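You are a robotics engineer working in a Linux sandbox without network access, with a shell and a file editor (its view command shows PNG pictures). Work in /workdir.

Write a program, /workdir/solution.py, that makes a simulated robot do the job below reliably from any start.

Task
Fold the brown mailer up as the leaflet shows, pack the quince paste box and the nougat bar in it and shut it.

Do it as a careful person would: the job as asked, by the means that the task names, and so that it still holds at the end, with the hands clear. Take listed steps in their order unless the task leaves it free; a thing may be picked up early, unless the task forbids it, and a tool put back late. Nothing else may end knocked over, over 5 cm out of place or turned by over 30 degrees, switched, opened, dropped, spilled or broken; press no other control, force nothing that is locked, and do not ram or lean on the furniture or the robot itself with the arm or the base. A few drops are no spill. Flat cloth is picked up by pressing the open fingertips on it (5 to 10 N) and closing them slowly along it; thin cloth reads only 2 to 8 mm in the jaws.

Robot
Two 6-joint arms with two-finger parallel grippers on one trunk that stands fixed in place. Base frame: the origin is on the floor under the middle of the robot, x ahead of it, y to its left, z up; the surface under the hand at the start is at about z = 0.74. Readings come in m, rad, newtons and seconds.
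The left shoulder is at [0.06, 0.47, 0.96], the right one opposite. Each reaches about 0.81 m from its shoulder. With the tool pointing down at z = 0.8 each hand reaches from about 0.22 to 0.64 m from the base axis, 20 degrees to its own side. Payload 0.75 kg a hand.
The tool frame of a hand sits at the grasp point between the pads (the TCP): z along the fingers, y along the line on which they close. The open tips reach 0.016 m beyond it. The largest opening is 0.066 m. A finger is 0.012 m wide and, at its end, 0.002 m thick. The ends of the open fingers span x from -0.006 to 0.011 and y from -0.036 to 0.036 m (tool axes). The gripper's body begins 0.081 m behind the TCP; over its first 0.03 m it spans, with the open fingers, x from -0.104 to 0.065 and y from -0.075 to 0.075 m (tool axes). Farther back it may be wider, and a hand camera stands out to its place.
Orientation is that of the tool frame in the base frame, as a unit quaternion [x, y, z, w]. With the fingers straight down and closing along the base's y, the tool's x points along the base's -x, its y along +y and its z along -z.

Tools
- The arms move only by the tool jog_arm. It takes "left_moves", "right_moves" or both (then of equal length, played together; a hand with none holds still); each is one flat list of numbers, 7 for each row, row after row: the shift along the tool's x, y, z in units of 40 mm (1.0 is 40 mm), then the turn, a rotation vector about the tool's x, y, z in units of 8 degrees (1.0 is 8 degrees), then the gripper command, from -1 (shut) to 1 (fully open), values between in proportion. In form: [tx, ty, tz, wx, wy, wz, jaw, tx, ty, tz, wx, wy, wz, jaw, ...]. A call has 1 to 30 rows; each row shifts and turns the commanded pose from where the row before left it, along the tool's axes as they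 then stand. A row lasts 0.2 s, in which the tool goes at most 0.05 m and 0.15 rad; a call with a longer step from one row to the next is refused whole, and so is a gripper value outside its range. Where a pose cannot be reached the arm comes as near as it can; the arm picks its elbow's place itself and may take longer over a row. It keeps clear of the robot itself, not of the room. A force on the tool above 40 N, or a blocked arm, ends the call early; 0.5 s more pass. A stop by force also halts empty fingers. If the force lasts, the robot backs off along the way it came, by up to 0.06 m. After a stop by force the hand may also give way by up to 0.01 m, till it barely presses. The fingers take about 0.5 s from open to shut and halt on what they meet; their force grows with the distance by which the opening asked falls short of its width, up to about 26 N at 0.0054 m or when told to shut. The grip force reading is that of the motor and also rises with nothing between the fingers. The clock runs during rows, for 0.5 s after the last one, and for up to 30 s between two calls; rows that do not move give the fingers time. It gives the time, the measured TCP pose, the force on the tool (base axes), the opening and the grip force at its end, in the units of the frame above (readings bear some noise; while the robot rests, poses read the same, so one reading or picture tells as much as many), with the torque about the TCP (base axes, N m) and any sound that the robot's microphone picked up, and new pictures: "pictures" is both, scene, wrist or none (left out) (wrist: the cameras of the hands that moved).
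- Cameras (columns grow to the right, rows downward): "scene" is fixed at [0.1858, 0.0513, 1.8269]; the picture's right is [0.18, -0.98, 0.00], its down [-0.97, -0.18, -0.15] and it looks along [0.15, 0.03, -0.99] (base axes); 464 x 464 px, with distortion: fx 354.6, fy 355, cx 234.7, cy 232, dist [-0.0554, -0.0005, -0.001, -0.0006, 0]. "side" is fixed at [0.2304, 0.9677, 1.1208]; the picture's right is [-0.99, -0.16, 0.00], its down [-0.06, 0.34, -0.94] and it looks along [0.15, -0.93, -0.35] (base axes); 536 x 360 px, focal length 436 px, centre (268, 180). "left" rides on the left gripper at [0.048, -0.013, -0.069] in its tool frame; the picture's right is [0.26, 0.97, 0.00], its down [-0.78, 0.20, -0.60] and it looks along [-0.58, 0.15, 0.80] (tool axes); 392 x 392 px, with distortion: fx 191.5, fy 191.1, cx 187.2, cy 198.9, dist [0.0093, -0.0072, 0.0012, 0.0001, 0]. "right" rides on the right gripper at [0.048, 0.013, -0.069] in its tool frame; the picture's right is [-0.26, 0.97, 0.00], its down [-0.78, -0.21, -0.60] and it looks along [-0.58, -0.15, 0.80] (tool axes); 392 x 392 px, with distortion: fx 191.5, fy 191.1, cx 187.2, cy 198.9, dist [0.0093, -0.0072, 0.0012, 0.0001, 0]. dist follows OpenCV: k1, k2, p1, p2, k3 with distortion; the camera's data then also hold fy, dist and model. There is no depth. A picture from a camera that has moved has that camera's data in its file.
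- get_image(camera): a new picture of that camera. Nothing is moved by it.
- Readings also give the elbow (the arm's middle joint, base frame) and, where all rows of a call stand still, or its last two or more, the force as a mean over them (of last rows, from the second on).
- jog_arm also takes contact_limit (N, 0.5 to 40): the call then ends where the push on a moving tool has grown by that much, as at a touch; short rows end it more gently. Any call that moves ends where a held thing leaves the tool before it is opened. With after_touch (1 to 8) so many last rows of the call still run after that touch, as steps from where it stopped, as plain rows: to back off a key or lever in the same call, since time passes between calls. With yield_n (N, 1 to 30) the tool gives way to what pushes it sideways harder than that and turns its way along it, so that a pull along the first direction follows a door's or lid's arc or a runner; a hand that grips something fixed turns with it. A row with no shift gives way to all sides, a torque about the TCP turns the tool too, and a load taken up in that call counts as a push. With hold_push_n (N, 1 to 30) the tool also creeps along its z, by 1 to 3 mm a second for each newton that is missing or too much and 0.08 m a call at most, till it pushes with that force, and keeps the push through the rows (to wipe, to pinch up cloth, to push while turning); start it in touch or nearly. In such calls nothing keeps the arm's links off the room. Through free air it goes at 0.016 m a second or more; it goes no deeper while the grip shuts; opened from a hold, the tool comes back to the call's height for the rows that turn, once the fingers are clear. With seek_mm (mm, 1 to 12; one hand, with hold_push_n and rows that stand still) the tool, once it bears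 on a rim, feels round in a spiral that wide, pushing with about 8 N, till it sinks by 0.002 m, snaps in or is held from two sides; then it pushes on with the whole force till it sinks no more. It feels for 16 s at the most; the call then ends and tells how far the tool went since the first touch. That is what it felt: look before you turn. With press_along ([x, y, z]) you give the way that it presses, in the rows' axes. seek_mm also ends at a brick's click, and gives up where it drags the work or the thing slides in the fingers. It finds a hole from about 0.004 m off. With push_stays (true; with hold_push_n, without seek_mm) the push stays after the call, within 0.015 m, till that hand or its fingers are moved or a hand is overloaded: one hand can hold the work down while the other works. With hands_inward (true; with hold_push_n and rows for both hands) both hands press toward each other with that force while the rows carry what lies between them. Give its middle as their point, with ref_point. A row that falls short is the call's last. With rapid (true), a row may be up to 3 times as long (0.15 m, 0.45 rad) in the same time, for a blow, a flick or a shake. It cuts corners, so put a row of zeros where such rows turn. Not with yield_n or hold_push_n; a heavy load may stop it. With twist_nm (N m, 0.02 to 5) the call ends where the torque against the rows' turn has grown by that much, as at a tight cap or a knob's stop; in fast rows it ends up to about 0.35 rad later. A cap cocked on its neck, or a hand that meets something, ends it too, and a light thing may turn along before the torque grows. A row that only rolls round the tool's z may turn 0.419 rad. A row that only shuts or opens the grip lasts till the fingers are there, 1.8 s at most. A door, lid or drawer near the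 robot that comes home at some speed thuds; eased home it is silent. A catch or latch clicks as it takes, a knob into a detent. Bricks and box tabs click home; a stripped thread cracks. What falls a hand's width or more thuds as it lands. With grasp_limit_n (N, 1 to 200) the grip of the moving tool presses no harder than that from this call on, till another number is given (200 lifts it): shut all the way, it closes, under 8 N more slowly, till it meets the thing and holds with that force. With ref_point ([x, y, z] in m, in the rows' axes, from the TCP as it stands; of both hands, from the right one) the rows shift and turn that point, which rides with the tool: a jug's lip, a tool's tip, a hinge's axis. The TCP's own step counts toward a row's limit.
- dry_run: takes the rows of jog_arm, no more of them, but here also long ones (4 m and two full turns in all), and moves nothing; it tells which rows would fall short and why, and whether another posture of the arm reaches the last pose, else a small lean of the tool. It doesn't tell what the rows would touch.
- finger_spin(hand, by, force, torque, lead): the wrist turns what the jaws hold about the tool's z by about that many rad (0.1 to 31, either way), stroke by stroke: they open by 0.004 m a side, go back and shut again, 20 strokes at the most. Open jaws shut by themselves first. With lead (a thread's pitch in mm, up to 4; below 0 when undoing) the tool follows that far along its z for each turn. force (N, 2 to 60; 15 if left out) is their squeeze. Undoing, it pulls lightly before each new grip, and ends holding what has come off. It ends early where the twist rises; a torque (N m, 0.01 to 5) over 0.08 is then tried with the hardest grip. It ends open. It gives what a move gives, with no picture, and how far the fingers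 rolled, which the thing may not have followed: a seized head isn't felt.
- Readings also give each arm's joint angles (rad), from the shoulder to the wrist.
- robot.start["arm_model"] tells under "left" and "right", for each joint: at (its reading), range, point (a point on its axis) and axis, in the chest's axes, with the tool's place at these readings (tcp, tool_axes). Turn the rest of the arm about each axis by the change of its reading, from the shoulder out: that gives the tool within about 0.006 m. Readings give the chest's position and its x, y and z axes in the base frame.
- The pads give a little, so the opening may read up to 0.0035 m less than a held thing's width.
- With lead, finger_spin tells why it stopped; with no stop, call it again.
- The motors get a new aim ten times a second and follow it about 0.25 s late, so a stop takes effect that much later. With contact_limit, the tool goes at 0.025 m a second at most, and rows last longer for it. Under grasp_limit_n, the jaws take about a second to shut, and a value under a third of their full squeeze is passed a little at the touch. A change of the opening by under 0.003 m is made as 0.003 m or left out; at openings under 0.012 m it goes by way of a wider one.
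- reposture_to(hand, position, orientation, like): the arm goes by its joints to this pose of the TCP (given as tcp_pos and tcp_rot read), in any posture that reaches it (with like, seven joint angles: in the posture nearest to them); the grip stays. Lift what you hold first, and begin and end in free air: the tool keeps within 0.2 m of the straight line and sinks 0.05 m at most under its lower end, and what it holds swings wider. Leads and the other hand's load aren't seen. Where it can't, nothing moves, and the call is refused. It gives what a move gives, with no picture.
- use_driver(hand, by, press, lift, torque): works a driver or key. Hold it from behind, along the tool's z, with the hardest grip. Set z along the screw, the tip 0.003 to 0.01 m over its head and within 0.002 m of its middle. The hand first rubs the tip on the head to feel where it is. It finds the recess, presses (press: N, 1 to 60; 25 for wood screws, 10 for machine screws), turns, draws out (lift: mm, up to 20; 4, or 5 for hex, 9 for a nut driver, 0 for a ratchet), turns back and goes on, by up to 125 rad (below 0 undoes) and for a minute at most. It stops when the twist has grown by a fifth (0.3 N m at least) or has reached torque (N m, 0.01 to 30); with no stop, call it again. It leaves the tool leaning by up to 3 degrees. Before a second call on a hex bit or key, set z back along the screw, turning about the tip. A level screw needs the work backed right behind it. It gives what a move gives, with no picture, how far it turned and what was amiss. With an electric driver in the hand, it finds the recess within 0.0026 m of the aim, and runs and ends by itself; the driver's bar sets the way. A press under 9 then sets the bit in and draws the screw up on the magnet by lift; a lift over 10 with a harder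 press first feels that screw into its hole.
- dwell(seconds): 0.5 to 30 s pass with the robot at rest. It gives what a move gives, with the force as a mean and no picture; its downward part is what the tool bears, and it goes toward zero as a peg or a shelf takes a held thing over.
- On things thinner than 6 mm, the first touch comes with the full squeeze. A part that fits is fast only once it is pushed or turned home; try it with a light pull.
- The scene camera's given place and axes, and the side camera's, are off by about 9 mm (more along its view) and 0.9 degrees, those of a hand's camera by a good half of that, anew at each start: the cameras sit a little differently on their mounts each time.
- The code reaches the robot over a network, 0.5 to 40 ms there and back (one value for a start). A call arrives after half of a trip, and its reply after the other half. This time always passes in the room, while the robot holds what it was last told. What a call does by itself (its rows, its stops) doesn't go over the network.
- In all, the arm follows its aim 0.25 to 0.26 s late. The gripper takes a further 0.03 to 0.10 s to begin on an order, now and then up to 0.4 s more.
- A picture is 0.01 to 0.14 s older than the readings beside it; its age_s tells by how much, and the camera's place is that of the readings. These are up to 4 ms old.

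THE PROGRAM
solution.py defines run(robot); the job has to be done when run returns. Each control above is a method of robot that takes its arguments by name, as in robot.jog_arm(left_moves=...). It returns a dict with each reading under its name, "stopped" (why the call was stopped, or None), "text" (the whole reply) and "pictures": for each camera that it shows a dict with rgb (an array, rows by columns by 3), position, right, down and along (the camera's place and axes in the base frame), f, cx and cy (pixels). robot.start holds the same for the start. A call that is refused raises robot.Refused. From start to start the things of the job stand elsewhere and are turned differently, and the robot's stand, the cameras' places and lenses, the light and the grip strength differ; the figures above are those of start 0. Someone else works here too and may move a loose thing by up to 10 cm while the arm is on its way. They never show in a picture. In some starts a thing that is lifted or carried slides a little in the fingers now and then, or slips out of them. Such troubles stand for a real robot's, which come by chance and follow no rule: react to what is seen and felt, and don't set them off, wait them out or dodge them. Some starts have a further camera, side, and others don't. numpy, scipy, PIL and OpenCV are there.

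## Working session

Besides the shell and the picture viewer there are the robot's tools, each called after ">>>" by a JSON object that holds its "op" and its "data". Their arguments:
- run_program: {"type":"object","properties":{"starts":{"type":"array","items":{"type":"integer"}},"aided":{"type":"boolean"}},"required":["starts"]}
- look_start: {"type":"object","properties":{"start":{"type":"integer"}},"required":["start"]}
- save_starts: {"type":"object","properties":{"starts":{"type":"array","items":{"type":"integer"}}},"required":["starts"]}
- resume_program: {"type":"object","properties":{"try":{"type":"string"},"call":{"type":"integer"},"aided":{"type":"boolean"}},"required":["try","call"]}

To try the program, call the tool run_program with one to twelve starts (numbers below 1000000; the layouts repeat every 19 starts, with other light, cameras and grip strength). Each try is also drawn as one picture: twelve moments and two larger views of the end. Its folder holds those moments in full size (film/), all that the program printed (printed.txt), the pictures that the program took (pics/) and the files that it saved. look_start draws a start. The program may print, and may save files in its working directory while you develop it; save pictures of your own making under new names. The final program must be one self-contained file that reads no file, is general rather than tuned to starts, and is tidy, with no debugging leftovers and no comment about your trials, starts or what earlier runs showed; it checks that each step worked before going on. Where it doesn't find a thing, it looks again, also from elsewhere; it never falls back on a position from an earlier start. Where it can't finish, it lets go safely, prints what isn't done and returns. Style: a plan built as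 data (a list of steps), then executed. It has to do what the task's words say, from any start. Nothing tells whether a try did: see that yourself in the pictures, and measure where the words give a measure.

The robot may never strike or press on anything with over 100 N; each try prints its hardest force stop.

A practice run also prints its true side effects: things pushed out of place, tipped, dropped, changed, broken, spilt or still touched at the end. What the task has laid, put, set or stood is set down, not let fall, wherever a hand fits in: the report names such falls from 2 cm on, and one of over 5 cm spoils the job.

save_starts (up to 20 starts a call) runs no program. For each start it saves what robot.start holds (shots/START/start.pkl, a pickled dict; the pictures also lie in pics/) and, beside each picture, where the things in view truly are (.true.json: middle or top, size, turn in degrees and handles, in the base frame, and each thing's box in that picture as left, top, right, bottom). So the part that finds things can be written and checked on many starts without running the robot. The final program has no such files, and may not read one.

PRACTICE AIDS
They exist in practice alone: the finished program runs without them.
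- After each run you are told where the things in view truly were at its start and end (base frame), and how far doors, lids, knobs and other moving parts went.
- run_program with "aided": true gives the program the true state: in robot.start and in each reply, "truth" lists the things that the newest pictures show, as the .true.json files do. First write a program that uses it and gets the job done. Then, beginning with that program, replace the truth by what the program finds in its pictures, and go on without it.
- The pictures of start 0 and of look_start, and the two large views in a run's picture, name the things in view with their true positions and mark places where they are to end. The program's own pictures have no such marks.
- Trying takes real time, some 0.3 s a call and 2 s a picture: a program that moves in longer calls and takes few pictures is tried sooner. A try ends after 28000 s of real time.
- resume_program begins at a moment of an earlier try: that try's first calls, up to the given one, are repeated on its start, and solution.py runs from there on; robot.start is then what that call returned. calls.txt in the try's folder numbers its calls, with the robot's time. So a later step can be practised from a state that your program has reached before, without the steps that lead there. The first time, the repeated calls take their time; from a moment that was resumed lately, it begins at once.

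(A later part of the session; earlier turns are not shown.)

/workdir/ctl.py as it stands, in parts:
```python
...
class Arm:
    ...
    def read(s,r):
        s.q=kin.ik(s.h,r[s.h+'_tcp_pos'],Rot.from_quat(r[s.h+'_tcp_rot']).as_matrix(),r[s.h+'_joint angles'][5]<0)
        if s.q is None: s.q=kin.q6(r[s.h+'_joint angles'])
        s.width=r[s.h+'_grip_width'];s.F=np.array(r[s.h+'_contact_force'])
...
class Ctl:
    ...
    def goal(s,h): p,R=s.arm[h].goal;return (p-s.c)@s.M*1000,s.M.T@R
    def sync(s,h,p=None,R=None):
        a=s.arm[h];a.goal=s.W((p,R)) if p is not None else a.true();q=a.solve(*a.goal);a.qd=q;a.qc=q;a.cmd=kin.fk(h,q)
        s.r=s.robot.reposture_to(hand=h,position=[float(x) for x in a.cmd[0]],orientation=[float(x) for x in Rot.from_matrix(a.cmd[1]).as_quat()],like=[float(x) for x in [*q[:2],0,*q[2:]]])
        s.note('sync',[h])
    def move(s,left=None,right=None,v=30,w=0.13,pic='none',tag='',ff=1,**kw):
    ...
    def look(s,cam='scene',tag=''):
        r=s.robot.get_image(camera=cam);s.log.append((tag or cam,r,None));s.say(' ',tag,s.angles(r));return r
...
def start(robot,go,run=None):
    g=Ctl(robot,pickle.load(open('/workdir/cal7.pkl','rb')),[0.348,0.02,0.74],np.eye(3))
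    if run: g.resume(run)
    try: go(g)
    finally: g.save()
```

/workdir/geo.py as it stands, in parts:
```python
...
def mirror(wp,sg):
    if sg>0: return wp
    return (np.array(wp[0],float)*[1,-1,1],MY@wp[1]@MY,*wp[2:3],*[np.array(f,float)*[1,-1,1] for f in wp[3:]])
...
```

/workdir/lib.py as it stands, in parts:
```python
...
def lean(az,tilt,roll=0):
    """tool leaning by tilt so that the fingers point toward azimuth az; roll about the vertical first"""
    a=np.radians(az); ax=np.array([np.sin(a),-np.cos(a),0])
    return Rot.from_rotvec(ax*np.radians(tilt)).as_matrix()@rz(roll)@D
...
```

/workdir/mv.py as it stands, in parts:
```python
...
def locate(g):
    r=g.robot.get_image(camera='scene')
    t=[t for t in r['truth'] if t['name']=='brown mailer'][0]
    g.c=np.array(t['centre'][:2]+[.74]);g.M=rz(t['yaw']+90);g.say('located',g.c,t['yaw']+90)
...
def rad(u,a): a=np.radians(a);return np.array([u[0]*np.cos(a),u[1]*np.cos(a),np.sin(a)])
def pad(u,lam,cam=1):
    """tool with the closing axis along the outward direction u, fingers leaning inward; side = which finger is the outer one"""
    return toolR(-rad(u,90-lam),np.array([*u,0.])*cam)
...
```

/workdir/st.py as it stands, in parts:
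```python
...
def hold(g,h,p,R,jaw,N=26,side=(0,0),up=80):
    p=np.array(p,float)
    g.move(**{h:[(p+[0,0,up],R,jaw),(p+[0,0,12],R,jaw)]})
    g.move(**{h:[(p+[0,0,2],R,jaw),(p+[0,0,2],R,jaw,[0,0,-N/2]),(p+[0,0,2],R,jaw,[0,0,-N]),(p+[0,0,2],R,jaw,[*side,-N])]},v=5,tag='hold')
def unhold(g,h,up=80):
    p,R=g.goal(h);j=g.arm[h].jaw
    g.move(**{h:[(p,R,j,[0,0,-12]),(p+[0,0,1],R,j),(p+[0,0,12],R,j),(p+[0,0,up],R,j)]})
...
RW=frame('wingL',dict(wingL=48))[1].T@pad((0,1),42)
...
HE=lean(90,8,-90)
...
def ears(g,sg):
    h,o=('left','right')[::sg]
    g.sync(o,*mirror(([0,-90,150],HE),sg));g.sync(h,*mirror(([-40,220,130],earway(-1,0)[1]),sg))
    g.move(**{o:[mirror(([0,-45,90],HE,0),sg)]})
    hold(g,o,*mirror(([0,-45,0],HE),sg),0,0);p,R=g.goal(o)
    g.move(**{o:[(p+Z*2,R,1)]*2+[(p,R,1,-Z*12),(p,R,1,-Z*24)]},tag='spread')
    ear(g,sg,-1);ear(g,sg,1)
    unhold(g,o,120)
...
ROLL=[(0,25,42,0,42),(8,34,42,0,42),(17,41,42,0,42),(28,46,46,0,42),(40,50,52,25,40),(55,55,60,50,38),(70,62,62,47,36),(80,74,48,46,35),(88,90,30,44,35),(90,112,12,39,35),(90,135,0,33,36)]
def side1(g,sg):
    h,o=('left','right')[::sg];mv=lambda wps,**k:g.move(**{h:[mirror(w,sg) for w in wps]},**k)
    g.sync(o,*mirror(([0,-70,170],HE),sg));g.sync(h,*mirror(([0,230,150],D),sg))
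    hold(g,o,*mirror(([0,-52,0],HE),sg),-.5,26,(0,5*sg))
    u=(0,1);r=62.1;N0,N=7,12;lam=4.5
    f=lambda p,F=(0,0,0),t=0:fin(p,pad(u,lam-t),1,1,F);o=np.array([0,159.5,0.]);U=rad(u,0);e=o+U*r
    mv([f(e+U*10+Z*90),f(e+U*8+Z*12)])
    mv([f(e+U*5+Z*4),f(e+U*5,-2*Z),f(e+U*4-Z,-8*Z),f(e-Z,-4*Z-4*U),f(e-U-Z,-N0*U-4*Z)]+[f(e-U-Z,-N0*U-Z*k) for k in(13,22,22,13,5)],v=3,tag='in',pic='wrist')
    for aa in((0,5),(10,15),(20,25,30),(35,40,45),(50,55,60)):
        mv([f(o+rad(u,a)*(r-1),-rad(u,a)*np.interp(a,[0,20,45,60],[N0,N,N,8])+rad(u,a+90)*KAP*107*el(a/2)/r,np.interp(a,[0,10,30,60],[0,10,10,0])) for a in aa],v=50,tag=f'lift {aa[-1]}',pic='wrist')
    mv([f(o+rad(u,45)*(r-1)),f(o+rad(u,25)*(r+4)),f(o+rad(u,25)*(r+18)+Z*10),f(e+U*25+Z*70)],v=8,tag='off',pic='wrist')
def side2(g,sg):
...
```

```bash
cd /workdir
cat > solution.py <<'E'
import sys; sys.path.insert(0,'/workdir')
from st import *
def run(robot): start(robot,go,'029_start7')
def go(g):
    locate(g)
    HF=lean(90,25,-90);u=(-1,0)
    g.sync('right',[10,-70,150],HF)
    hold(g,'right',[20,-45,0],HF,-1,20)
    A=rx(-15)@pad(u,8,-1);o=np.array([-56.5,35,1.5])
    g.sync('left',[-60,60,150],A)
    def at(a,side=-1): return fin(o+rad(u,a)*48+side*rad(u,a+90)*1.5,A,side,0.3)
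    g.move(left=[(at(60)[0]+Z*60,A,.3),at(60)],tag='ready')
    def poke(a,t,side=-1):
        g.move(left=[at(a,side)],v=6,tag=f'push {a}')
        if t: g.r=g.robot.dwell(seconds=t);g.look('side')
        g.move(left=[at(60)],v=6,tag='off');g.look('side')
    poke(84,0);poke(92,0);poke(92,15);poke(97,12)
    poke(78,0,1);poke(92,0);poke(72,12,1);poke(92,0)
E
```

```text
(no output)
```

>>> {"op": "resume_program", "data": {"try": "029_start7", "call": 113, "aided": true}}

```text
start 7: the program ran to its end; ended at 343 s after 36 calls; force stops 0; side effects: gift box is still touched; picture: runs/031_start7/film.png
truly, at the start (base frame, m): brown mailer middle [0.348, 0.02, 0.741], turned -90.0 degrees; quince paste box middle [0.379, -0.353, 0.749], turned -91.0 degrees; brown mailer inside top [0.352, 0.02, 0.743], turned -90.0 degrees; nougat bar middle [0.384, 0.422, 0.749], turned 41.0 degrees; brown mailer left inner wall middle [0.348, 0.214, 0.741], turned to 0.0 degrees (shut 90.0, open 0.0); brown mailer left wall top middle [0.348, 0.18, 0.741], turned to 0.0 degrees (shut 90.0, open 0.0); brown mailer left back ear middle [0.435, 0.135, 0.741], turned to 0.0 degrees (shut 90.0, open 0.0); brown mailer left outer wall middle [0.348, 0.145, 0.741], turned to -0.0 degrees (shut 90.0, open 0.0); brown mailer left lid wing middle [0.523, 0.125, 0.741], turned to 0.0 degrees (shut 90.0, open 0.0); brown mailer left front ear middle [0.261, 0.135, 0.741], turned to -0.0 degrees (shut 90.0, open 0.0); brown mailer back wall middle [0.436, 0.02, 0.741], turned to -0.0 degrees (shut 90.0, open 0.0); brown mailer right front ear middle [0.261, -0.095, 0.741], turned to -0.0 degrees (shut 90.0, open 0.0); brown mailer right outer wall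 middle [0.348, -0.105, 0.741], turned to -0.0 degrees (shut 90.0, open 0.0); brown mailer lid middle [0.522, 0.02, 0.741], turned to -0.0 degrees (shut 90.0, open 0.0); brown mailer right wall top middle [0.348, -0.14, 0.741], turned to 0.0 degrees (shut 90.0, open 0.0); brown mailer front wall middle [0.26, 0.02, 0.741], turned to 0.0 degrees (shut 90.0, open 0.0)
truly, at the end (base frame, m): brown mailer middle [0.393, 0.021, 0.741], turned -91.0 degrees; quince paste box middle [0.379, -0.353, 0.749], turned -91.0 degrees; brown mailer inside top [0.397, 0.021, 0.743], turned -91.0 degrees; nougat bar middle [0.384, 0.422, 0.749], turned 41.0 degrees; brown mailer front wall middle [0.336, 0.021, 0.773], turned to 89.5 degrees (shut 90.0, open 0.0); brown mailer right back ear middle [0.435, -0.082, 0.777], turned to 61.7 degrees (shut 90.0, open 0.0); brown mailer right front ear middle [0.36, -0.073, 0.772], turned to 80.6 degrees (shut 90.0, open 0.0); brown mailer left front ear middle [0.361, 0.115, 0.772], turned to 81.4 degrees (shut 90.0, open 0.0); brown mailer back wall middle [0.458, 0.02, 0.772], turned to 73.9 degrees (shut 90.0, open 0.0); brown mailer right outer wall middle [0.391, -0.104, 0.742], turned to 0.1 degrees (shut 90.0, open 0.0); brown mailer right wall top middle [0.391, -0.139, 0.742], turned to 0.0 degrees (shut 90.0, open 0.0); brown mailer left back ear middle [0.435, 0.116, 0.777], turned to 76.4 degrees (shut 90.0, open 0.0); brown mailer left outer wall middle [0.394, 0.146, 0.742], turned to 0.0 degrees (shut 90.0, open 0.0); brown mailer right lid wing middle [0.513, -0.086, 0.83], turned to 0.3 degrees (shut 90.0, open 0.0); brown mailer lid middle [0.514, 0.02, 0.83], turned to -43.2 degrees (shut 90.0, open 0.0); brown mailer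 right inner wall middle [0.391, -0.173, 0.742], turned to -0.1 degrees (shut 90.0, open 0.0)
truly, parts that move: brown mailer left inner wall turns from 90 (shut) to 0 (open) degrees: 0 at the start, 0 to 0 on the way, 0 at the end; brown mailer left wall top turns from 90 (shut) to 0 (open) degrees: 0 at the start, 0 to 0 on the way, 0 at the end; brown mailer left back ear turns from 90 (shut) to 0 (open) degrees: 0 at the start, 0 to 76.5 on the way, 76.4 at the end; brown mailer left outer wall turns from 90 (shut) to 0 (open) degrees: -0 at the start, -0 to 0.1 on the way, 0 at the end; brown mailer left lid wing turns from 90 (shut) to 0 (open) degrees: 0 at the start, 0 to 10.5 on the way, 10.5 at the end; brown mailer left front ear turns from 90 (shut) to 0 (open) degrees: -0 at the start, -0 to 81.5 on the way, 81.4 at the end; brown mailer back wall turns from 90 (shut) to 0 (open) degrees: -0 at the start, -0 to 74.1 on the way, 73.9 at the end; brown mailer right front ear turns from 90 (shut) to 0 (open) degrees: -0 at the start, -0 to 80.7 on the way, 80.6 at the end
```

```bash
cd /workdir && cat runs/031_start7/out.txt | cut -c1-170
```

```text
265 resumed after  L[36, 43, 123] e[-0.2, -1.0, 1.3] F[-2, 0, -4] R[68, -180, 58] e[0.0, -1.3, -0.3] F[4, 2, -3] | M[43, -1, 0] y-1 t0 BW=74 FW=74 L=-43 LBE=76 LFE=82 LLW
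located [0.391 0.019 0.74 ] -1.0
269 sync R[8, -74, 142] e[-2.4, -3.6, -7.7] F[-6, -6, -1] | M[0, 0, 0] y-1 t0 BW=74 FW=74 L=-43 LBE=76 LFE=82 LLW=10 RBE=76 RFE=81
271  R[19, -45, 13] e[-1.2, -0.2, 0.9] F[-2, -3, 5] | M[0, 0, 1] y-1 t0 BW=74 FW=74 L=-43 LBE=76 LFE=82 LLW=10 RBE=64 RFE=81
272 hold R[20, -44, 4] e[0.1, 1.3, 2.4] F[0, -3, 22] | M[1, 1, 0] y-1 t0 BW=74 FW=74 L=-43 LBE=76 LFE=82 LLW=10 RBE=62 RFE=81
275 sync L[-61, 64, 132] e[-1.1, 3.5, -18.3] F[3, -5, -1] | M[1, 1, 0] y-1 t0 BW=74 FW=74 L=-43 LBE=76 LFE=82 RBE=62 RFE=81
276 ready L[-61, 36, 46] e[-0.8, 0.1, 0.5] F[2, -1, 2] | M[1, 1, 0] y-1 t0 BW=74 FW=74 L=-43 LBE=76 LFE=82 RBE=62 RFE=81
278 push 84 L[-43, 36, 51] e[-0.7, -0.2, -0.5] F[-4, 5, 1] | M[1, 1, 0] y-1 t0 BW=74 FW=82 L=-43 LBE=76 LFE=82 RBE=62 RFE=81
279 off L[-60, 35, 47] e[1.0, -0.7, 1.4] F[3, -6, -3] | M[1, 1, 0] y-1 t0 BW=74 FW=82 L=-43 LBE=76 LFE=82 RBE=62 RFE=81
   M[1, 1, 0] y-1 t0 BW=74 FW=82 L=-43 LBE=76 LFE=82 RBE=62 RFE=81
281 push 92 L[-36, 36, 52] e[-1.3, 0.2, -0.8] F[-5, 5, 1] | M[1, 1, 0] y-1 t0 BW=74 FW=89 L=-43 LBE=76 LFE=82 RBE=62 RFE=81
282 off L[-60, 35, 47] e[0.5, -0.4, 1.3] F[4, -6, -2] | M[1, 1, 0] y-1 t0 BW=74 FW=89 L=-43 LBE=76 LFE=82 RBE=62 RFE=81
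   M[1, 1, 0] y-1 t0 BW=74 FW=89 L=-43 LBE=76 LFE=82 RBE=62 RFE=81
284 push 92 L[-36, 36, 52] e[-0.6, 0.1, -0.6] F[-5, 5, 1] | M[1, 1, 0] y-1 t0 BW=74 FW=89 L=-43 LBE=76 LFE=82 RBE=62 RFE=81
   M[1, 1, 0] y-1 t0 BW=74 FW=91 L=-43 LBE=76 LFE=81 RBE=62 RFE=81
301 off L[-60, 36, 45] e[1.0, 0.3, 0.3] F[5, -5, -2] | M[1, 1, 0] y-1 t0 BW=74 FW=90 L=-43 LBE=76 LFE=81 RBE=62 RFE=81
   M[1, 1, 0] y-1 t0 BW=74 FW=90 L=-43 LBE=76 LFE=81 RBE=62 RFE=81
303 push 97 L[-33, 36, 50] e[-2.1, -0.0, -2.1] F[-5, 5, 0] | M[1, 1, 0] y-1 t0 BW=74 FW=92 L=-43 LBE=76 LFE=81 RBE=62 RFE=81
   M[1, 1, 0] y-1 t0 BW=74 FW=92 L=-43 LBE=76 LFE=81 RBE=62 RFE=81
317 off L[-60, 36, 46] e[0.7, 0.2, 0.5] F[4, -6, -3] | M[1, 1, 0] y-1 t0 BW=74 FW=90 L=-43 LBE=76 LFE=81 RBE=62 RFE=81
   M[1, 1, 0] y-1 t0 BW=74 FW=90 L=-43 LBE=76 LFE=81 RBE=62 RFE=81
319 push 78 L[-85, 35, 47] e[1.2, 0.9, 0.8] F[4, -5, -3] | M[1, 1, 0] y-1 t0 BW=74 FW=77 L=-43 LBE=76 LFE=81 RBE=62 RFE=81
320 off L[-60, 36, 45] e[0.2, 0.3, 0.2] F[-5, 6, 1] | M[1, 1, 0] y-1 t0 BW=74 FW=77 L=-43 LBE=76 LFE=81 RBE=62 RFE=81
   M[1, 1, 0] y-1 t0 BW=74 FW=77 L=-43 LBE=76 LFE=81 RBE=62 RFE=81
322 push 92 L[-36, 36, 51] e[-0.8, 0.4, -1.6] F[-5, 6, 1] | M[1, 2, 0] y-1 t0 BW=74 FW=89 L=-43 LBE=76 LFE=81 RBE=62 RFE=81
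323 off L[-59, 37, 46] e[1.7, 1.4, 1.0] F[5, -6, -2] | M[1, 2, 0] y-1 t0 BW=74 FW=89 L=-43 LBE=76 LFE=81 RBE=62 RFE=81
   M[1, 2, 0] y-1 t0 BW=74 FW=89 L=-43 LBE=76 LFE=81 RBE=62 RFE=81
325 push 72 L[-89, 35, 46] e[2.5, 0.5, 1.0] F[4, -6, -3] | M[1, 2, 0] y-1 t0 BW=74 FW=73 L=-43 LBE=76 LFE=81 RBE=62 RFE=81
   M[1, 2, 0] y-1 t0 BW=74 FW=72 L=-43 LBE=76 LFE=81 RBE=62 RFE=81
340 off L[-60, 36, 45] e[0.1, 0.5, -0.1] F[-4, 4, 0] | M[1, 2, 0] y-1 t0 BW=74 FW=72 L=-43 LBE=76 LFE=81 RBE=62 RFE=81
   M[1, 2, 0] y-1 t0 BW=74 FW=72 L=-43 LBE=76 LFE=81 RBE=62 RFE=81
341 push 92 L[-36, 36, 52] e[-0.6, 0.6, -0.6] F[-4, 5, 0] | M[1, 2, 0] y-1 t0 BW=74 FW=89 L=-43 LBE=76 LFE=81 RBE=62 RFE=81
343 off L[-59, 36, 46] e[1.8, 0.3, 0.7] F[4, -5, -2] | M[2, 2, 0] y-1 t0 BW=74 FW=90 L=-43 LBE=76 LFE=81 RBE=62 RFE=81
   M[2, 2, 0] y-1 t0 BW=74 FW=90 L=-43 LBE=76 LFE=81 RBE=62 RFE=81
```

```bash
cd /workdir
cat >> st.py <<'E'
NAMES={'back':'back wall','front':'front wall','lid':'lid','tuck':'tuck flap'}
def state(g):
    S=g.__dict__.setdefault('S',{})
    for tag,r,_ in g.log:
        for t in r.get('truth',[]):
            if 'now' in t: S[t['name'][13:]]=t['now']
    return S
def square(g,sg):
    h,o=('left','right')[::sg];mv=lambda wps,**k:g.move(**{h:[mirror(w,sg) for w in wps]},**k)
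    u=(-1,0);A=rx(-15)@pad(u,8,-1);O=np.array([-56.5,45,1.5])
    at=lambda a:fin(O+rad(u,a)*48-rad(u,a+90)*1.5,A,-1,0.3)
    g.sync(h,*mirror(([-60,70,160],A),sg))
    mv([(at(58)[0]+Z*60,A,.3),at(58)],tag='ready')
    mv([at(92),at(92)],v=6,tag='push')
    mv([at(75),(at(75)[0]+Z*90,A,1)],tag='off',pic='wrist')
    T=state(g);S=dict(back=T['back wall'],lid=T['lid'])
    mv([([0,200,170],A,1)])
    g.sync(h,*mirror(on('lid',S,[185,190,15],RW),sg))
    mv([(*on('lid',S,[185,y,1.5],RW),j) for y,j in((170,1),(72,1))],v=20,tag='on',pic='wrist')
    mv([(*on('lid',S,[185,72,1.5],RW),j) for j in(0,-.6,-1,-1)],tag='pinch')
    S=dict(back=91,lid=-46)
    mv([(*on('lid',S,[185,72,1.5],RW),-1,[-2,0,-2])]*2,v=5,w=.05,tag='square',pic='wrist')
    mv([(*on('lid',S,[185,y,1.5],RW),.3) for y in(72,72,72,170)],v=20,tag='open',pic='wrist');g.look('side')
E
python3 - <<'E'
import re
s=open('/workdir/st.py').read()
s=s.replace("""    g.sync(o,*mirror(([0,-70,170],HE),sg));g.sync(h,*mirror(([0,230,150],D),sg))
    hold(g,o,*mirror(([0,-52,0],HE),sg),-.5,26,(0,5*sg))
    u=(0,1)""","""    g.sync(o,*mirror(([0,-70,170],HE),sg))
    hold(g,o,*mirror(([0,-45,0],HE),sg),-.5,26,(0,5*sg))
    if sq: square(g,sg)
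    g.sync(h,*mirror(([0,230,150],D),sg))
    u=(0,1)""").replace("def side1(g,sg):","def side1(g,sg,sq=0):")
s=s.replace("""    g.move(**{o:[mirror(([0,-45,90],HE,0),sg)]})
    hold(g,o,*mirror(([0,-45,0],HE),sg),0,0);p,R=g.goal(o)
    g.move(**{o:[(p+Z*2,R,1)]*2+[(p,R,1,-Z*12),(p,R,1,-Z*24)]},tag='spread')
""","""    hold(g,o,*mirror(([0,-45,0],HE),sg),1,24,up=90)
""")
open('/workdir/st.py','w').write(s)
E
cat > solution.py <<'E'
import sys; sys.path.insert(0,'/workdir')
from st import *
def run(robot): start(robot,go,'029_start7')
def go(g):
    locate(g)
    side1(g,1,1);side2(g,1)
    unhold(g,'right',120);locate(g)
E
```

```text
(no output)
```

>>> {"op": "resume_program", "data": {"try": "029_start7", "call": 113, "aided": true}}

```text
start 7: the program ran to its end; ended at 337 s after 49 calls; force stops 0; side effects: none; picture: runs/032_start7/film.png
truly, at the start (base frame, m): brown mailer middle [0.348, 0.02, 0.741], turned -90.0 degrees; quince paste box middle [0.379, -0.353, 0.749], turned -91.0 degrees; brown mailer inside top [0.352, 0.02, 0.743], turned -90.0 degrees; nougat bar middle [0.384, 0.422, 0.749], turned 41.0 degrees; brown mailer left inner wall middle [0.348, 0.214, 0.741], turned to 0.0 degrees (shut 90.0, open 0.0); brown mailer left wall top middle [0.348, 0.18, 0.741], turned to 0.0 degrees (shut 90.0, open 0.0); brown mailer left back ear middle [0.435, 0.135, 0.741], turned to 0.0 degrees (shut 90.0, open 0.0); brown mailer left outer wall middle [0.348, 0.145, 0.741], turned to -0.0 degrees (shut 90.0, open 0.0); brown mailer left lid wing middle [0.523, 0.125, 0.741], turned to 0.0 degrees (shut 90.0, open 0.0); brown mailer left front ear middle [0.261, 0.135, 0.741], turned to -0.0 degrees (shut 90.0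, open 0.0); brown mailer back wall middle [0.436, 0.02, 0.741], turned to -0.0 degrees (shut 90.0, open 0.0); brown mailer right front ear middle [0.261, -0.095, 0.741], turned to -0.0 degrees (shut 90.0, open 0.0); brown mailer right outer wall middle [0.348, -0.105, 0.741], turned to -0.0 degrees (shut 90.0, open 0.0); brown mailer lid middle [0.522, 0.02, 0.741], turned to -0.0 degrees (shut 90.0, open 0.0); brown mailer right wall top middle [0.348, -0.14, 0.741], turned to 0.0 degrees (shut 90.0, open 0.0); brown mailer front wall middle [0.26, 0.02, 0.741], turned to 0.0 degrees (shut 90.0, open 0.0)
truly, at the end (base frame, m): brown mailer middle [0.39, 0.019, 0.741], turned -91.0 degrees; quince paste box middle [0.379, -0.353, 0.749], turned -91.0 degrees; brown mailer inside top [0.394, 0.019, 0.743], turned -91.0 degrees; nougat bar middle [0.384, 0.422, 0.749], turned 41.0 degrees; brown mailer left inner wall middle [0.392, 0.129, 0.816], turned to 64.2 degrees (shut 90.0, open 0.0); brown mailer left wall top middle [0.392, 0.153, 0.794], turned to 26.6 degrees (shut 90.0, open 0.0); brown mailer left back ear middle [0.431, 0.114, 0.776], turned to 76.6 degrees (shut 90.0, open 0.0); brown mailer left front ear middle [0.357, 0.112, 0.774], turned to 82.7 degrees (shut 90.0, open 0.0); brown mailer left outer wall middle [0.392, 0.132, 0.766], turned to 50.7 degrees (shut 90.0, open 0.0); brown mailer left lid wing middle [0.507, 0.122, 0.836], turned to 10.2 degrees (shut 90.0, open 0.0); brown mailer right back ear middle [0.429, -0.078, 0.776], turned to 76.0 degrees (shut 90.0, open 0.0); brown mailer right front ear middle [0.355, -0.075, 0.774], turned to 80.6 degrees (shut 90.0, open 0.0); brown mailer front wall middle [0.331, 0.02, 0.773],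 turned to 85.2 degrees (shut 90.0, open 0.0); brown mailer back wall middle [0.454, 0.018, 0.772], turned to 76.9 degrees (shut 90.0, open 0.0); brown mailer lid middle [0.508, 0.017, 0.832], turned to -44.9 degrees (shut 90.0, open 0.0); brown mailer right lid wing middle [0.507, -0.088, 0.832], turned to 0.3 degrees (shut 90.0, open 0.0)
truly, parts that move: brown mailer left inner wall turns from 90 (shut) to 0 (open) degrees: 0 at the start, -0.1 to 114.8 on the way, 64.2 at the end; brown mailer left wall top turns from 90 (shut) to 0 (open) degrees: 0 at the start, 0 to 56.8 on the way, 26.6 at the end; brown mailer left back ear turns from 90 (shut) to 0 (open) degrees: 0 at the start, 0 to 95.4 on the way, 76.6 at the end; brown mailer left outer wall turns from 90 (shut) to 0 (open) degrees: -0 at the start, -0 to 91 on the way, 50.7 at the end; brown mailer left lid wing turns from 90 (shut) to 0 (open) degrees: 0 at the start, 0 to 10.5 on the way, 10.2 at the end; brown mailer left front ear turns from 90 (shut) to 0 (open) degrees: -0 at the start, -0 to 99.7 on the way, 82.7 at the end; brown mailer back wall turns from 90 (shut) to 0 (open) degrees: -0 at the start, -0 to 92.5 on the way, 76.9 at the end; brown mailer right front ear turns from 90 (shut) to 0 (open) degrees: -0 at the start, -0 to 80.7 on the way, 80.6 at the end
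```

```bash
cd /workdir && cat runs/032_start7/out.txt | sed 's/RBE=[0-9]* RFE=[0-9]*//; s/LLW=10//' | cut -c1-170
```

```text
265 resumed after  L[36, 43, 123] e[-0.2, -1.0, 1.3] F[-2, 0, -4] R[68, -180, 58] e[0.0, -1.3, -0.3] F[4, 2, -3] | M[43, -1, 0] y-1 t0 BW=74 FW=74 L=-43 LBE=76 LFE=82  
located [0.391 0.019 0.74 ] -1.0
269 sync R[-2, -73, 162] e[-2.0, -3.3, -7.5] F[-6, -7, -2] | M[0, 0, 0] y-1 t0 BW=74 FW=74 L=-43 LBE=76 LFE=82  
271  R[-1, -46, 12] e[-1.4, -0.5, -0.2] F[2, 1, 3] | M[0, 0, 0] y-1 t0 BW=74 FW=74 L=-43 LBE=76 LFE=82  
273 hold R[-2, -46, 3] e[-2.3, -0.8, 0.5] F[1, -4, 30] | M[0, 0, 0] y-1 t0 BW=74 FW=74 L=-43 LBE=76 LFE=82  
276 sync L[-61, 73, 142] e[-1.1, 3.1, -18.3] F[5, -6, -1] | M[0, 0, 0] y-1 t0 BW=74 FW=74 L=-43 LBE=76 LFE=82 
277 ready L[-63, 45, 45] e[-0.7, -0.7, 0.6] F[0, -1, 2] | M[0, 0, 0] y-1 t0 BW=74 FW=74 L=-43 LBE=76 LFE=82 
279 push L[-37, 45, 51] e[-1.6, -0.5, -1.0] F[-5, 5, 0] | M[0, 0, 0] y-1 t0 BW=74 FW=90 L=-43 LBE=76 LFE=82 
280 off L[-48, 46, 142] e[1.4, 0.3, 1.6] F[-1, 0, -4] | M[0, 0, 0] y-1 t0 BW=74 FW=90 L=-43 LBE=76 LFE=82 
282  L[0, 199, 171] e[-0.4, -0.7, 1.2] F[5, -3, -1] | M[0, 0, 0] y-1 t0 BW=74 FW=90 L=-43 LBE=76 LFE=82 
284 sync L[118, 188, 100] e[-5.0, -1.8, -7.1] F[-6, 1, 3] | M[0, 0, 0] y-1 t0 BW=74 FW=90 L=-43 LBE=76 LFE=82  
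286 on L[129, 72, 95] e[-0.5, 0.1, -1.2] F[-7, 3, 4] | M[0, 0, 0] y-1 t0 BW=74 FW=90 L=-43 LFE=82  
288 pinch L[131, 72, 94] e[1.3, -0.5, -1.6] F[-2, 2, 4] | M[0, 0, 0] y-1 t0 BW=74 FW=90 L=-43 LFE=82 LLW=6 
290 square L[100, 72, 110] e[-1.5, -0.3, -0.6] F[7, -2, -3] | M[0, 0, 0] y-1 t0 BW=92 FW=90 L=-47 LFE=82 LLW=6 
292 open L[101, 170, 112] e[-1.0, 0.4, 1.3] F[6, -1, -5] | M[0, 0, 0] y-1 t0 BW=79 FW=90 L=-45 LBE=76 LFE=82  
   M[0, 0, 0] y-1 t0 BW=79 FW=90 L=-45 LBE=76 LFE=82  
295 sync L[-2, 232, 135] e[-1.8, 2.2, -14.9] F[6, -4, -1] | M[0, 0, 0] y-1 t0 BW=79 FW=90 L=-45 LBE=76 LFE=82 
297  L[-1, 197, 14] e[-1.1, 0.1, -0.9] F[3, 0, 2] | M[0, 0, 0] y-1 t0 BW=79 FW=90 L=-45 LBE=76 LFE=82 
300 in L[1, 189, 2] e[1.1, 1.3, 0.8] F[-6, 11, 10] | M[0, 0, 0] y-1 t0 BW=79 FW=90 LBE=76 LFE=82 
301 lift 5 L[1, 189, 5] e[0.9, 1.2, -0.4] F[-6, 13, 2] | M[0, 0, 0] y-1 t0 BW=79 FW=90 LBE=76 LFE=82 LOW=2 LWT=1 
302 lift 15 L[1, 187, 12] e[1.2, 1.4, -1.1] F[-3, 13, -3] | M[0, 0, 0] y-1 t0 BW=79 FW=90 LBE=76 LFE=82 LIW=7 LWT=7 
303 lift 30 L[1, 181, 27] e[1.0, 1.7, -0.6] F[-2, 14, 0] | M[0, 0, 0] y-1 t0 BW=79 FW=90 LBE=76 LFE=82 LIW=15  LWT=14 
304 lift 45 L[1, 167, 42] e[0.6, -2.4, -0.6] F[5, 2, 0] | M[0, 0, 0] y-1 t0 BW=79 FW=90 LBE=76 LFE=82 LIW=38  LWT=13 
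306 lift 60 L[-2, 156, 53] e[-2.0, -1.5, -2.5] F[4, -2, -1] | M[0, 0, 0] y-1 t0 BW=79 FW=90 LBE=76 LFE=81 LIW=43  LOW=6 LWT=12 
309 off L[0, 214, 72] e[-0.4, 0.2, -0.7] F[5, -4, -3] | M[0, 0, 0] y-1 t0 BW=79 FW=90 LBE=76 LFE=81 LIW=20 LWT=1 
311 ready L[0, 238, 9] e[0.3, 0.3, 0.1] F[-5, 2, 3] | M[0, 0, 0] y-1 t0 BW=79 FW=90 L=-45 LIW=20 LWT=1 
312 under L[1, 213, 5] e[0.9, 0.3, -0.7] F[-6, 3, 3] | M[0, 0, 0] y-1 t0 BW=79 FW=90 LBE=76 LFE=81 LIW=20 LWT=1 
314 roll (8, 34, 42, 0, 42) L[2, 204, 31] e[1.6, 0.8, 0.6] F[2, 1, -3] | M[0, 0, 0] y-1 t0 BW=79 FW=90 LBE=76 LFE=81 LIW=29 LOW=6 LWT=5 
315 roll (17, 41, 42, 0, 42) L[1, 189, 53] e[1.4, 0.9, 0.6] F[1, 1, -4] | M[0, 0, 0] y-1 t0 BW=79 FW=90 LBE=76 LFE=81 LIW=36  LOW=13 
317 roll (28, 46, 46, 0, 42) L[1, 168, 72] e[1.3, 1.3, 0.6] F[0, 2, -4] | M[0, 0, 0] y-1 t0 BW=79 FW=89 LBE=76 LFE=81 LIW=39  LOW=25 
318 roll (40, 50, 52, 25, 40) L[0, 154, 73] e[-0.1, -0.3, -0.7] F[-1, 1, 2] | M[0, 0, 0] y-1 t0 BW=79 FW=87 LBE=76 LFE=83 LIW=35  LOW=43 LWT=9 
319 roll (55, 55, 60, 50, 38) L[0, 132, 70] e[-0.1, -1.6, 0.8] F[-3, 4, 3] | M[0, 0, 0] y-1 t0 BW=76 FW=86 LBE=81 LFE=85 LIW=32  LOW=63 LWT=8 
321 roll (70, 62, 62, 47, 36) L[0, 103, 71] e[0.1, -1.6, 1.2] F[-4, 3, 4] | M[0, 0, 0] y-1 t0 BW=75 FW=85 LBE=87 LFE=88 LIW=29  LOW=82 LWT=7 
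   M[0, 0, 0] y-1 t0 BW=75 FW=85 LBE=87 LFE=88 LIW=29  LOW=82 LWT=7 
322 roll (80, 74, 48, 46, 35) L[1, 88, 71] e[0.8, -1.0, 3.0] F[-1, 4, -3] | M[0, 0, 0] y-1 t0 BW=75 FW=85 LBE=91 LFE=90 LIW=37  LOW=90 LWT=12 
324 roll (88, 90, 30, 44, 35) L[2, 76, 65] e[2.3, -2.4, 4.1] F[-4, 5, 4] | M[0, 0, 0] y-1 t0 BW=75 FW=85 LBE=93 LFE=93 LIW=45  LOW=91 LWT=34 
   M[0, 0, 0] y-1 t0 BW=75 FW=85 LBE=93 LFE=93 LIW=45  LOW=91 LWT=34 
325 roll (90, 112, 12, 39, 35) L[3, 74, 58] e[2.5, -2.8, 4.0] F[-5, 7, 6] | M[0, 0, 0] y-1 t0 BW=75 FW=85 LBE=95 LFE=92 LIW=48  LOW=90 LWT=54 
326 roll (90, 135, 0, 33, 36) L[3, 76, 52] e[2.8, -3.5, 6.6] F[-4, 7, 6] | M[0, 0, 0] y-1 t0 BW=75 FW=85 L=-45 LFE=100 LIW=65  LOW=91 LWT=57 
   M[0, 0, 0] y-1 t0 BW=75 FW=85 L=-45 LFE=100 LIW=65  LOW=91 LWT=57 
328 squeeze 26 L[5, 79, 42] e[5.1, -2.7, 10.2] F[1, 4, 13] | M[0, 0, 0] y-1 t0 BW=76 FW=85 L=-45 LFE=98 LIW=96  LOW=91 LWT=47 
   width 0.0269
329 squeeze 18 L[5, 81, 41] e[5.5, -4.2, 13.2] F[0, 2, 17] | M[0, 0, 0] y-1 t0 BW=76 FW=85 L=-45 LFE=91 LIW=108  LOW=90 LWT=42 
   width 0.022
330 squeeze 12 L[5, 83, 41] e[5.4, -5.7, 15.1] F[3, -2, 7] | M[0, 0, 0] y-1 t0 BW=76 FW=85 LFE=89 LIW=112  LOW=89 LWT=41 
   width 0.0199
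332 squeeze 4 L[5, 84, 41] e[5.2, -8.7, 15.1] F[4, -6, 5] | M[0, 0, 0] y-1 t0 BW=76 FW=85 LFE=90 LIW=115  LOW=90 LWT=41 
   width 0.0185
333 squeeze 4 L[5, 84, 41] e[5.2, -8.5, 15.1] F[6, -5, 6] | M[0, 0, 0] y-1 t0 BW=77 FW=85 LFE=90 LIW=115  LOW=90 LWT=42 
   width 0.0182
   M[0, 0, 0] y-1 t0 BW=77 FW=85 LFE=90 LIW=115  LOW=90 LWT=42 
335 open L[0, 88, 111] e[0.5, -1.2, 1.1] F[0, 0, -3] | M[0, 0, 0] y-1 t0 BW=77 FW=85 LBE=77 LFE=83 LIW=64  LOW=51 
   M[0, 0, 0] y-1 t0 BW=77 FW=85 LBE=77 LFE=83 LIW=64  LOW=51 LWT=27 
337  R[0, -45, 123] e[0.0, -0.2, 1.1] F[-1, 0, -4] | M[-1, 0, 0] y-1 t0 BW=77 FW=85 L=-45 LBE=77 LFE=83 LIW=64  LOW=51 LWT=27 
located [0.39  0.019 0.74 ] -1.0
```

```bash
cd /workdir && cat runs/027_start7/out.txt | cut -c1-200 | awk '$1>=82 && $1<=153 || /^   /' | head -42
```

```text
83 push 60 L[-51, 37, 52] e[2.6, -0.4, 1.2] F[-3, 1, -7] | M[0, 1, 0] y-1 t0 BW=43 FW=62
   M[0, 1, 0] y-1 t0 BW=43 FW=62
85 push 100 L[-23, 36, 59] e[4.9, -0.1, 2.9] F[-7, 4, 3] | M[0, 1, 0] y-2 t0 BW=43 FW=103
   M[0, 1, 0] y-2 t0 BW=43 FW=103
87 push 148 L[3, 38, 35] e[2.7, 1.8, 2.2] F[-9, 9, 16] | M[0, 1, 0] y-2 t0 BW=43 FW=145 LFE=-21 RFE=-21
   M[0, 1, 0] y-2 t0 BW=43 FW=146 LFE=-22 RFE=-22
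   M[0, 1, 0] y-2 t0 BW=43 FW=150 LFE=-40 RFE=-40
103 ease L[-44, 37, 128] e[-0.3, -0.4, 0.9] F[-1, 1, -3] | M[0, 1, 0] y-2 t0 BW=43 FW=89 LFE=-20 RFE=-20
   M[0, 1, 0] y-2 t0 BW=43 FW=89 LFE=-20 RFE=-20
105  R[32, -58, 102] e[0.6, 0.6, 0.2] F[-1, -1, -3] | M[0, 0, 0] y-2 t0 BW=43 FW=89 LFE=-20 RFE=-20
106  L[-41, 199, 169] e[-0.7, -0.7, -0.9] F[4, -4, -1] R[0, -89, 130] e[-0.3, 1.2, -0.1] F[6, 5, -1] | M[0, 0, 0] y-2 t0 BW=43 FW=89 LFE=-20 RFE=-20
110 sync R[-6, -44, 122] e[-1.3, -4.0, -7.7] F[-6, -9, -1] | M[0, 0, 0] y-2 t0 BW=43 FW=89 LFE=-20 RFE=-20
112  R[-11, -4, 11] e[-1.3, 0.8, -0.8] F[1, 3, 1] | M[0, 0, 0] y-2 t0 BW=43 FW=89 LFE=-20 RFE=-20
114 hold R[-12, -5, 2] e[-2.2, -0.3, -0.4] F[3, 11, 33] | M[0, 0, 0] y-2 t0 BW=43 FW=89 LFE=-20 RFE=-20
116 sync L[133, 199, 96] e[-4.7, -0.9, -7.0] F[-7, 0, 3] | M[0, 0, 0] y-2 t0 BW=43 FW=89 LFE=-20 LLW=11 RFE=-20
118 on L[150, 67, 87] e[-0.6, 0.7, -1.9] F[-6, 3, 4] | M[0, 0, 0] y-2 t0 BW=43 FW=89 LFE=-20 LLW=11 RFE=-20
120 pinch L[151, 66, 87] e[1.0, 0.2, -2.5] F[-7, 2, 3] | M[0, 0, 0] y-2 t0 BW=43 FW=89 LFE=-20 LLW=7 RFE=-20
121 b52 l-15 F[-14.   0. -13.] L[146, 67, 91] e[-1.4, 0.5, 0.5] F[18, -2, 3] | M[0, 0, 0] y-2 t0 BW=52 FW=89 L=-13 LFE=-20 LLW=7 RFE=-20
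122 b68 l-38 F[-11.   0. -10.] L[135, 66, 92] e[-1.5, 0.4, -0.3] F[14, -1, 2] | M[0, 0, 0] y-2 t0 BW=69 FW=89 L=-38 LFE=-20 LLW=7 RFE=-20
123 b82 l-54 F[-11.   0. -10.] L[119, 66, 93] e[-3.8, 0.2, -1.6] F[12, -1, 2] | M[0, 0, 0] y-2 t0 BW=86 FW=89 L=-58 LFE=-20 LLW=7 RFE=-20
125 b96 l-64 F[-10.   0. -12.] L[100, 66, 95] e[-5.3, 0.1, -4.4] F[10, 0, 2] | M[0, 0, 0] y-2 t0 BW=102 FW=89 L=-72 LFE=-20 LLW=8 RFE=-20
126 b108 l-70 F[ -9.   0. -13.] L[80, 66, 94] e[-8.5, -0.1, -7.4] F[9, 0, 1] | M[0, 0, 0] y-2 t0 BW=118 FW=89 L=-81 LFE=-20 LLW=7 RFE=-20
   M[0, 0, 0] y-2 t0 BW=118 FW=89 L=-81 LFE=-20 LLW=7 RFE=-20
128  R[-11, -3, 84] e[-1.1, 1.6, 2.0] F[-1, -1, -3] | M[-2, -1, 0] y-2 t0 BW=118 FW=89 L=-81 LFE=-20 LLW=7 RFE=-20
130 holder off R[-44, -199, 150] e[1.0, 0.6, 0.0] F[4, 4, 0] | M[-3, -1, 0] y-2 t0 BW=118 L=-81 LFE=-20 LLW=7 RFE=-20
133 b130 l-72 F[ -4.   0. -16.] L[43, 65, 98] e[-7.5, -0.7, -7.6] F[6, -2, 4] | M[-5, 0, 1] y-2 t0 BW=137 FW=89 L=-80 LBE=-2 LFE=-20 LLW=7 RFE=-20
135 b150 l-75 F[  0.   0. -18.] L[20, 66, 101] e[1.9, 0.5, 5.3] F[5, -4, 10] | M[-4, 0, 1] y-2 t1 BW=142 FW=89 L=-68 LBE=-11 LFE=-20 LLW=8 RFE=-20
   M[-4, 0, 1] y-2 t1 BW=142 FW=89 L=-68 LBE=-12 LFE=-20 LLW=8 RFE=-20
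   M[-4, 0, 1] y-2 t0 BW=145 FW=89 L=-70 LBE=-20 LFE=-20 LLW=8 RFE=-20
150 ease L[104, 67, 111] e[-0.1, 0.6, -0.9] F[-6, 2, 3] | M[2, -2, 1] y-1 t0 BW=89 L=-43 LBE=-8 LLW=7 RFE=-20
153 open L[104, 170, 113] e[0.3, -0.2, 1.2] F[6, -1, -5] | M[2, -2, 0] y-1 t0 L=-43 LBE=-8 LLW=10 RBE=-8 RFE=-20
   M[2, -2, 0] y-1 t0 L=-43 LBE=-8 LLW=10 RBE=-8 RFE=-20
   M[26, -51, 0] y-15 t0 BW=71 FW=86 L=-44 LBE=-8 LFE=-15 RBE=-8 RFE=-20
   M[26, -51, 0] y-15 t0 BW=71 FW=86 LBE=-8 LFE=-15 LLW=10 RBE=-8 RFE=-20
   M[41, 25, 0] y-1 t0 BW=70 FW=82 LBE=-8 LFE=-15 RBE=-8 RFE=-15
   M[41, 25, 0] y-1 t0 BW=70 FW=82 LBE=-8 LFE=-15 RBE=-8 RFE=-15
   M[0, 0, 0] y-1 t0 BW=70 FW=82 L=-44 LBE=-8 LFE=-15 LLW=11 RBE=-8 RFE=-15
```

```bash
cd /workdir && cat runs/027_start7/out.txt | cut -c1-200 | head -24 | tail -18; grep -h "BW=" runs/016_start7/out.txt | cut -c1-160 | tail -12;  grep -h "BW=" runs/021_start7/out.txt | cut -c1-160 | tail -16
```

```text
14 lift L[182, 94, 29] e[0.3, 2.8, -3.1] F[-11, 21, 7] | M[0, 0, 1] y0 t0 LLW=30
16 off L[184, 114, 31] e[1.8, -0.4, 2.0] F[11, -7, -2] | M[0, 0, 1] y0 t0 LLW=10
18  L[183, 122, 28] e[0.9, 0.6, -0.4] F[-7, 3, 2] | M[0, 0, 1] y0 t0 LLW=10
20 under L[183, 100, 23] e[1.3, 2.3, -0.6] F[-7, 4, 2] | M[0, 0, 1] y0 t0 LLW=11
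22 up L[183, 87, 48] e[1.3, 4.0, -1.7] F[0, 2, -6] | M[0, 0, 1] y0 t0 LLW=43
24 slide L[183, 87, 17] e[1.0, 1.9, -1.9] F[-6, 4, 2] | M[0, 0, 1] y0 t0 LLW=40
26 pinch L[184, 92, 12] e[2.0, -0.3, -0.9] F[6, -1, 6] | M[0, 1, 1] y0 t0 LLW=46
27  R[174, -54, 46] e[-1.2, 0.7, 0.8] F[7, 4, -2] | M[0, 1, 1] y0 t0 LLW=46
30  R[-16, -30, 60] e[-1.0, -0.0, 0.4] F[6, 9, -3] | M[0, 1, 1] y0 t0 LLW=46
31  R[-17, -16, 10] e[-1.7, -0.7, -1.7] F[-1, -2, 2] | M[0, 1, 1] y0 t0 LLW=46
32 hold R[-17, -16, 1] e[-2.1, -0.7, -0.7] F[5, 11, 32] | M[0, 1, 0] y0 t0 LLW=46
38 lifted L[57, 100, 127] e[5.3, 2.6, 2.2] F[8, -4, -5] | M[-1, 1, 0] y1 t0 BW=91 L=-5
50 back L[134, 100, 99] e[0.8, 3.1, -2.4] F[-6, 4, 2] | M[-2, 1, 0] y1 t0 BW=51
52 open L[132, 171, 101] e[-0.5, 1.1, 0.3] F[6, -1, -5] | M[-2, 1, 0] y1 t0 BW=47 LLW=10
located [0.346 0.021 0.74 ] 1.0
54 drag R[15, -19, 2] e[-0.6, -1.6, -0.4] F[-4, -4, 17] | M[31, -2, 0] y-1 t0 BW=43 LLW=11
56  R[17, -16, 83] e[1.7, 0.7, 0.5] F[-1, -1, -2] | M[31, -2, 0] y-1 t0 BW=43 LLW=11
located [0.377 0.019 0.74 ] -1.0
   M[-4, 1, 1] y2 t0 BW=90 L=-4
50 back L[134, 101, 98] e[1.0, 3.6, -3.2] F[-6, 4, 3] | M[-3, 0, 0] y1 t0 BW=50
52 open L[135, 66, 102] e[0.1, 0.0, -1.3] F[-5, 3, 2] | M[-3, 0, 0] y1 t0 BW=46 LLW=10
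54 pinch L[135, 66, 101] e[0.6, -0.3, -2.5] F[-4, 3, 1] | M[-3, 0, 0] y1 t0 BW=50 LLW=7
55 b57 l-15 F[-7.  0. -8.] L[140, 66, 96] e[0.5, 0.3, -2.4] F[3, 0, 8] | M[-3, 0, 0] y1 t0 BW=52 L=-9 LLW=7
57 b68 l-35 F[-6.  0. -6.] L[138, 69, 93] e[2.9, 2.7, -3.1] F[9, -2, 4] | M[-5, 0, 0] y2 t0 BW=58 L=-22 LLW=6
58 b80 l-50 F[-6.  0. -6.] L[126, 69, 96] e[1.9, 2.6, -0.2] F[12, -3, 0] | M[-5, 0, 0] y3 t0 BW=71 L=-38 LLW=6
59 b96 l-60 F[-6.  0. -7.] L[104, 68, 104] e[1.0, 1.7, 1.1] F[11, -2, 2] | M[-5, 0, 0] y3 t0 BW=89 L=-52 LLW=6
61 b114 l-66 F[-4.  0. -9.] L[74, 66, 110] e[-0.8, 0.1, 2.0] F[9, -3, 3] | M[-5, 0, 0] y3 t0 BW=109 L=-61 LLW=5
   M[-5, 0, 0] y3 t0 BW=109 L=-61 LLW=5
64 holder off R[-45, -200, 150] e[0.4, 0.1, 0.2] F[4, 4, 0] | M[-8, 0, 1] y2 t0 BW=109 L=-61 LLW=6
66 b130 l-70 F[ -3.   0. -10.] L[45, 65, 109] e[-3.3, -1.4, 2.2] F[4, -1, 5] | M[-9, 1, 1] y1 t0 BW=126 L=-67 LLW=6
67 b148 l-75 F[ -0.   0. -11.] L[22, 64, 105] e[-0.3, -1.7, 7.9] F[2, -2, 10] | M[-9, 1, 1] y1 t0 BW=138 L=-67 LBE=-4 LLW=5
   M[-9, 1, 1] y1 t0 BW=138 L=-67 LBE=-4 LLW=5
   M[-10, 1, 1] y1 t0 BW=140 L=-67 LBE=-7 LLW=6
83 ease L[106, 66, 108] e[-0.6, 0.2, -1.1] F[-5, 3, 3] | M[-11, 3, 1] y0 t0 BW=80 L=-37 LBE=-1 LLW=7 RBE=-1
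```

```bash
cd /workdir && sed -n 38,56p runs/027_start7/calls.txt | cut -c1-110; cat runs/027_start7/solution.py; cat runs/029_start7/out.txt | cut -c1-150 | tail -16
```

```text
38 84.7 s jog_arm
39 84.7 s get_image
40 87.3 s jog_arm
41 87.3 s get_image
42 98.9 s dwell
43 98.9 s get_image
44 102.9 s jog_arm
45 102.9 s get_image
46 103.0 s get_image
47 104.7 s jog_arm
48 106.5 s jog_arm
49 110.3 s reposture_to
50 112.0 s jog_arm
51 113.6 s jog_arm
52 116.0 s reposture_to
53 118.2 s jog_arm
54 120.0 s jog_arm
55 121.1 s jog_arm
56 122.3 s jog_arm
import sys; sys.path.insert(0,'/workdir')
from st import *
def run(robot): start(robot,go)
def go(g):
    back1(g)
    locate(g)
    drag(g,'right',(0.375,0.02))
    unhold(g,'right')
    locate(g)
    front(g)
    locate(g)
    back2(g)
    locate(g)
    ears(g,1);locate(g);ears(g,-1);locate(g);g.look('side')
219  L[-1, 45, 12] e[-1.1, -0.2, -0.1] F[1, 0, 1] | M0 BW=74 FW=77 L=-43 LBE=77 LFE=82 LLW=10 RFE=-20
220 hold L[-1, 45, 2] e[-0.9, -0.4, 0.4] F[1, 0, 6] | M[1, 0, 0] y0 t0 BW=74 FW=77 L=-43 LBE=77 LFE=82 LLW=10 RFE=-20
222 spread L[-4, 45, 2] e[-4.4, -0.1, -0.1] F[1, -3, 30] | M[7, -1, 0] y-1 t0 BW=73 FW=74 L=-43 LBE=76 LFE=82 LLW=10 RFE=-20
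224 ear R[-100, -123, 18] e[0.2, -0.9, 0.2] F[-4, -4, 3] | M[7, -1, 0] y-1 t0 BW=73 FW=74 L=-43 LBE=76 LFE=82 RFE=-20
227 ear 60 R[-26, -115, 18] e[1.2, 0.1, 0.4] F[-5, -4, 2] | M[7, -1, 0] y-1 t0 BW=73 FW=74 LBE=76 LFE=82 RBE=-8 RFE=59
229 ear 125 R[-27, -68, 19] e[-3.7, 3.2, 0.6] F[-3, -5, 3] | M[7, -1, 0] y-1 t0 BW=73 FW=74 LBE=76 LFE=82 RBE=-8 RFE=136
   M[7, -1, 0] y-1 t0 BW=73 FW=74 LBE=76 LFE=82 RBE=-8 RFE=136
242 ear off R[-30, -178, 57] e[-0.4, 0.4, -0.9] F[4, 3, -3] | M[7, -1, 0] y-1 t0 BW=73 FW=74 LBE=76 LFE=82 RBE=-8 RFE=81
245 ear R[100, -123, 19] e[0.1, -0.8, 0.8] F[-6, -4, 3] | M[7, -1, 0] y-1 t0 BW=73 FW=74 LBE=76 LFE=82 RBE=-8 RFE=81
248 ear 60 R[30, -114, 19] e[-0.2, 0.8, 1.1] F[6, 2, -4] | M[7, -1, 0] y-1 t0 BW=92 FW=74 LBE=76 LFE=82 RBE=60 RFE=81
250 ear 125 R[28, -69, 21] e[2.0, 1.9, 3.4] F[-3, -5, 4] | M[7, -1, 0] y-1 t0 BW=74 FW=74 LBE=76 LFE=82 RBE=126 RFE=81
   M[7, -1, 0] y-1 t0 BW=74 FW=74 LBE=76 LFE=82 RBE=129 RFE=81
263 ear off R[33, -179, 57] e[0.5, -0.4, -0.7] F[4, 3, -4] | M[7, -1, 0] y-1 t0 BW=74 FW=74 LBE=76 LFE=82 RBE=76 RFE=81
265  L[0, 44, 123] e[-0.3, -1.1, 1.1] F[-1, 0, -2] | M[7, 0, 0] y-1 t0 BW=74 FW=74 L=-43 LBE=76 LFE=82 LLW=10 RBE=76 RFE=81
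located [0.391 0.019 0.74 ] -1.0
   M[0, 0, 0] y-1 t0 BW=74 FW=74 L=-43 LBE=76 LFE=82 LLW=10 RBE=76 RFE=81
```

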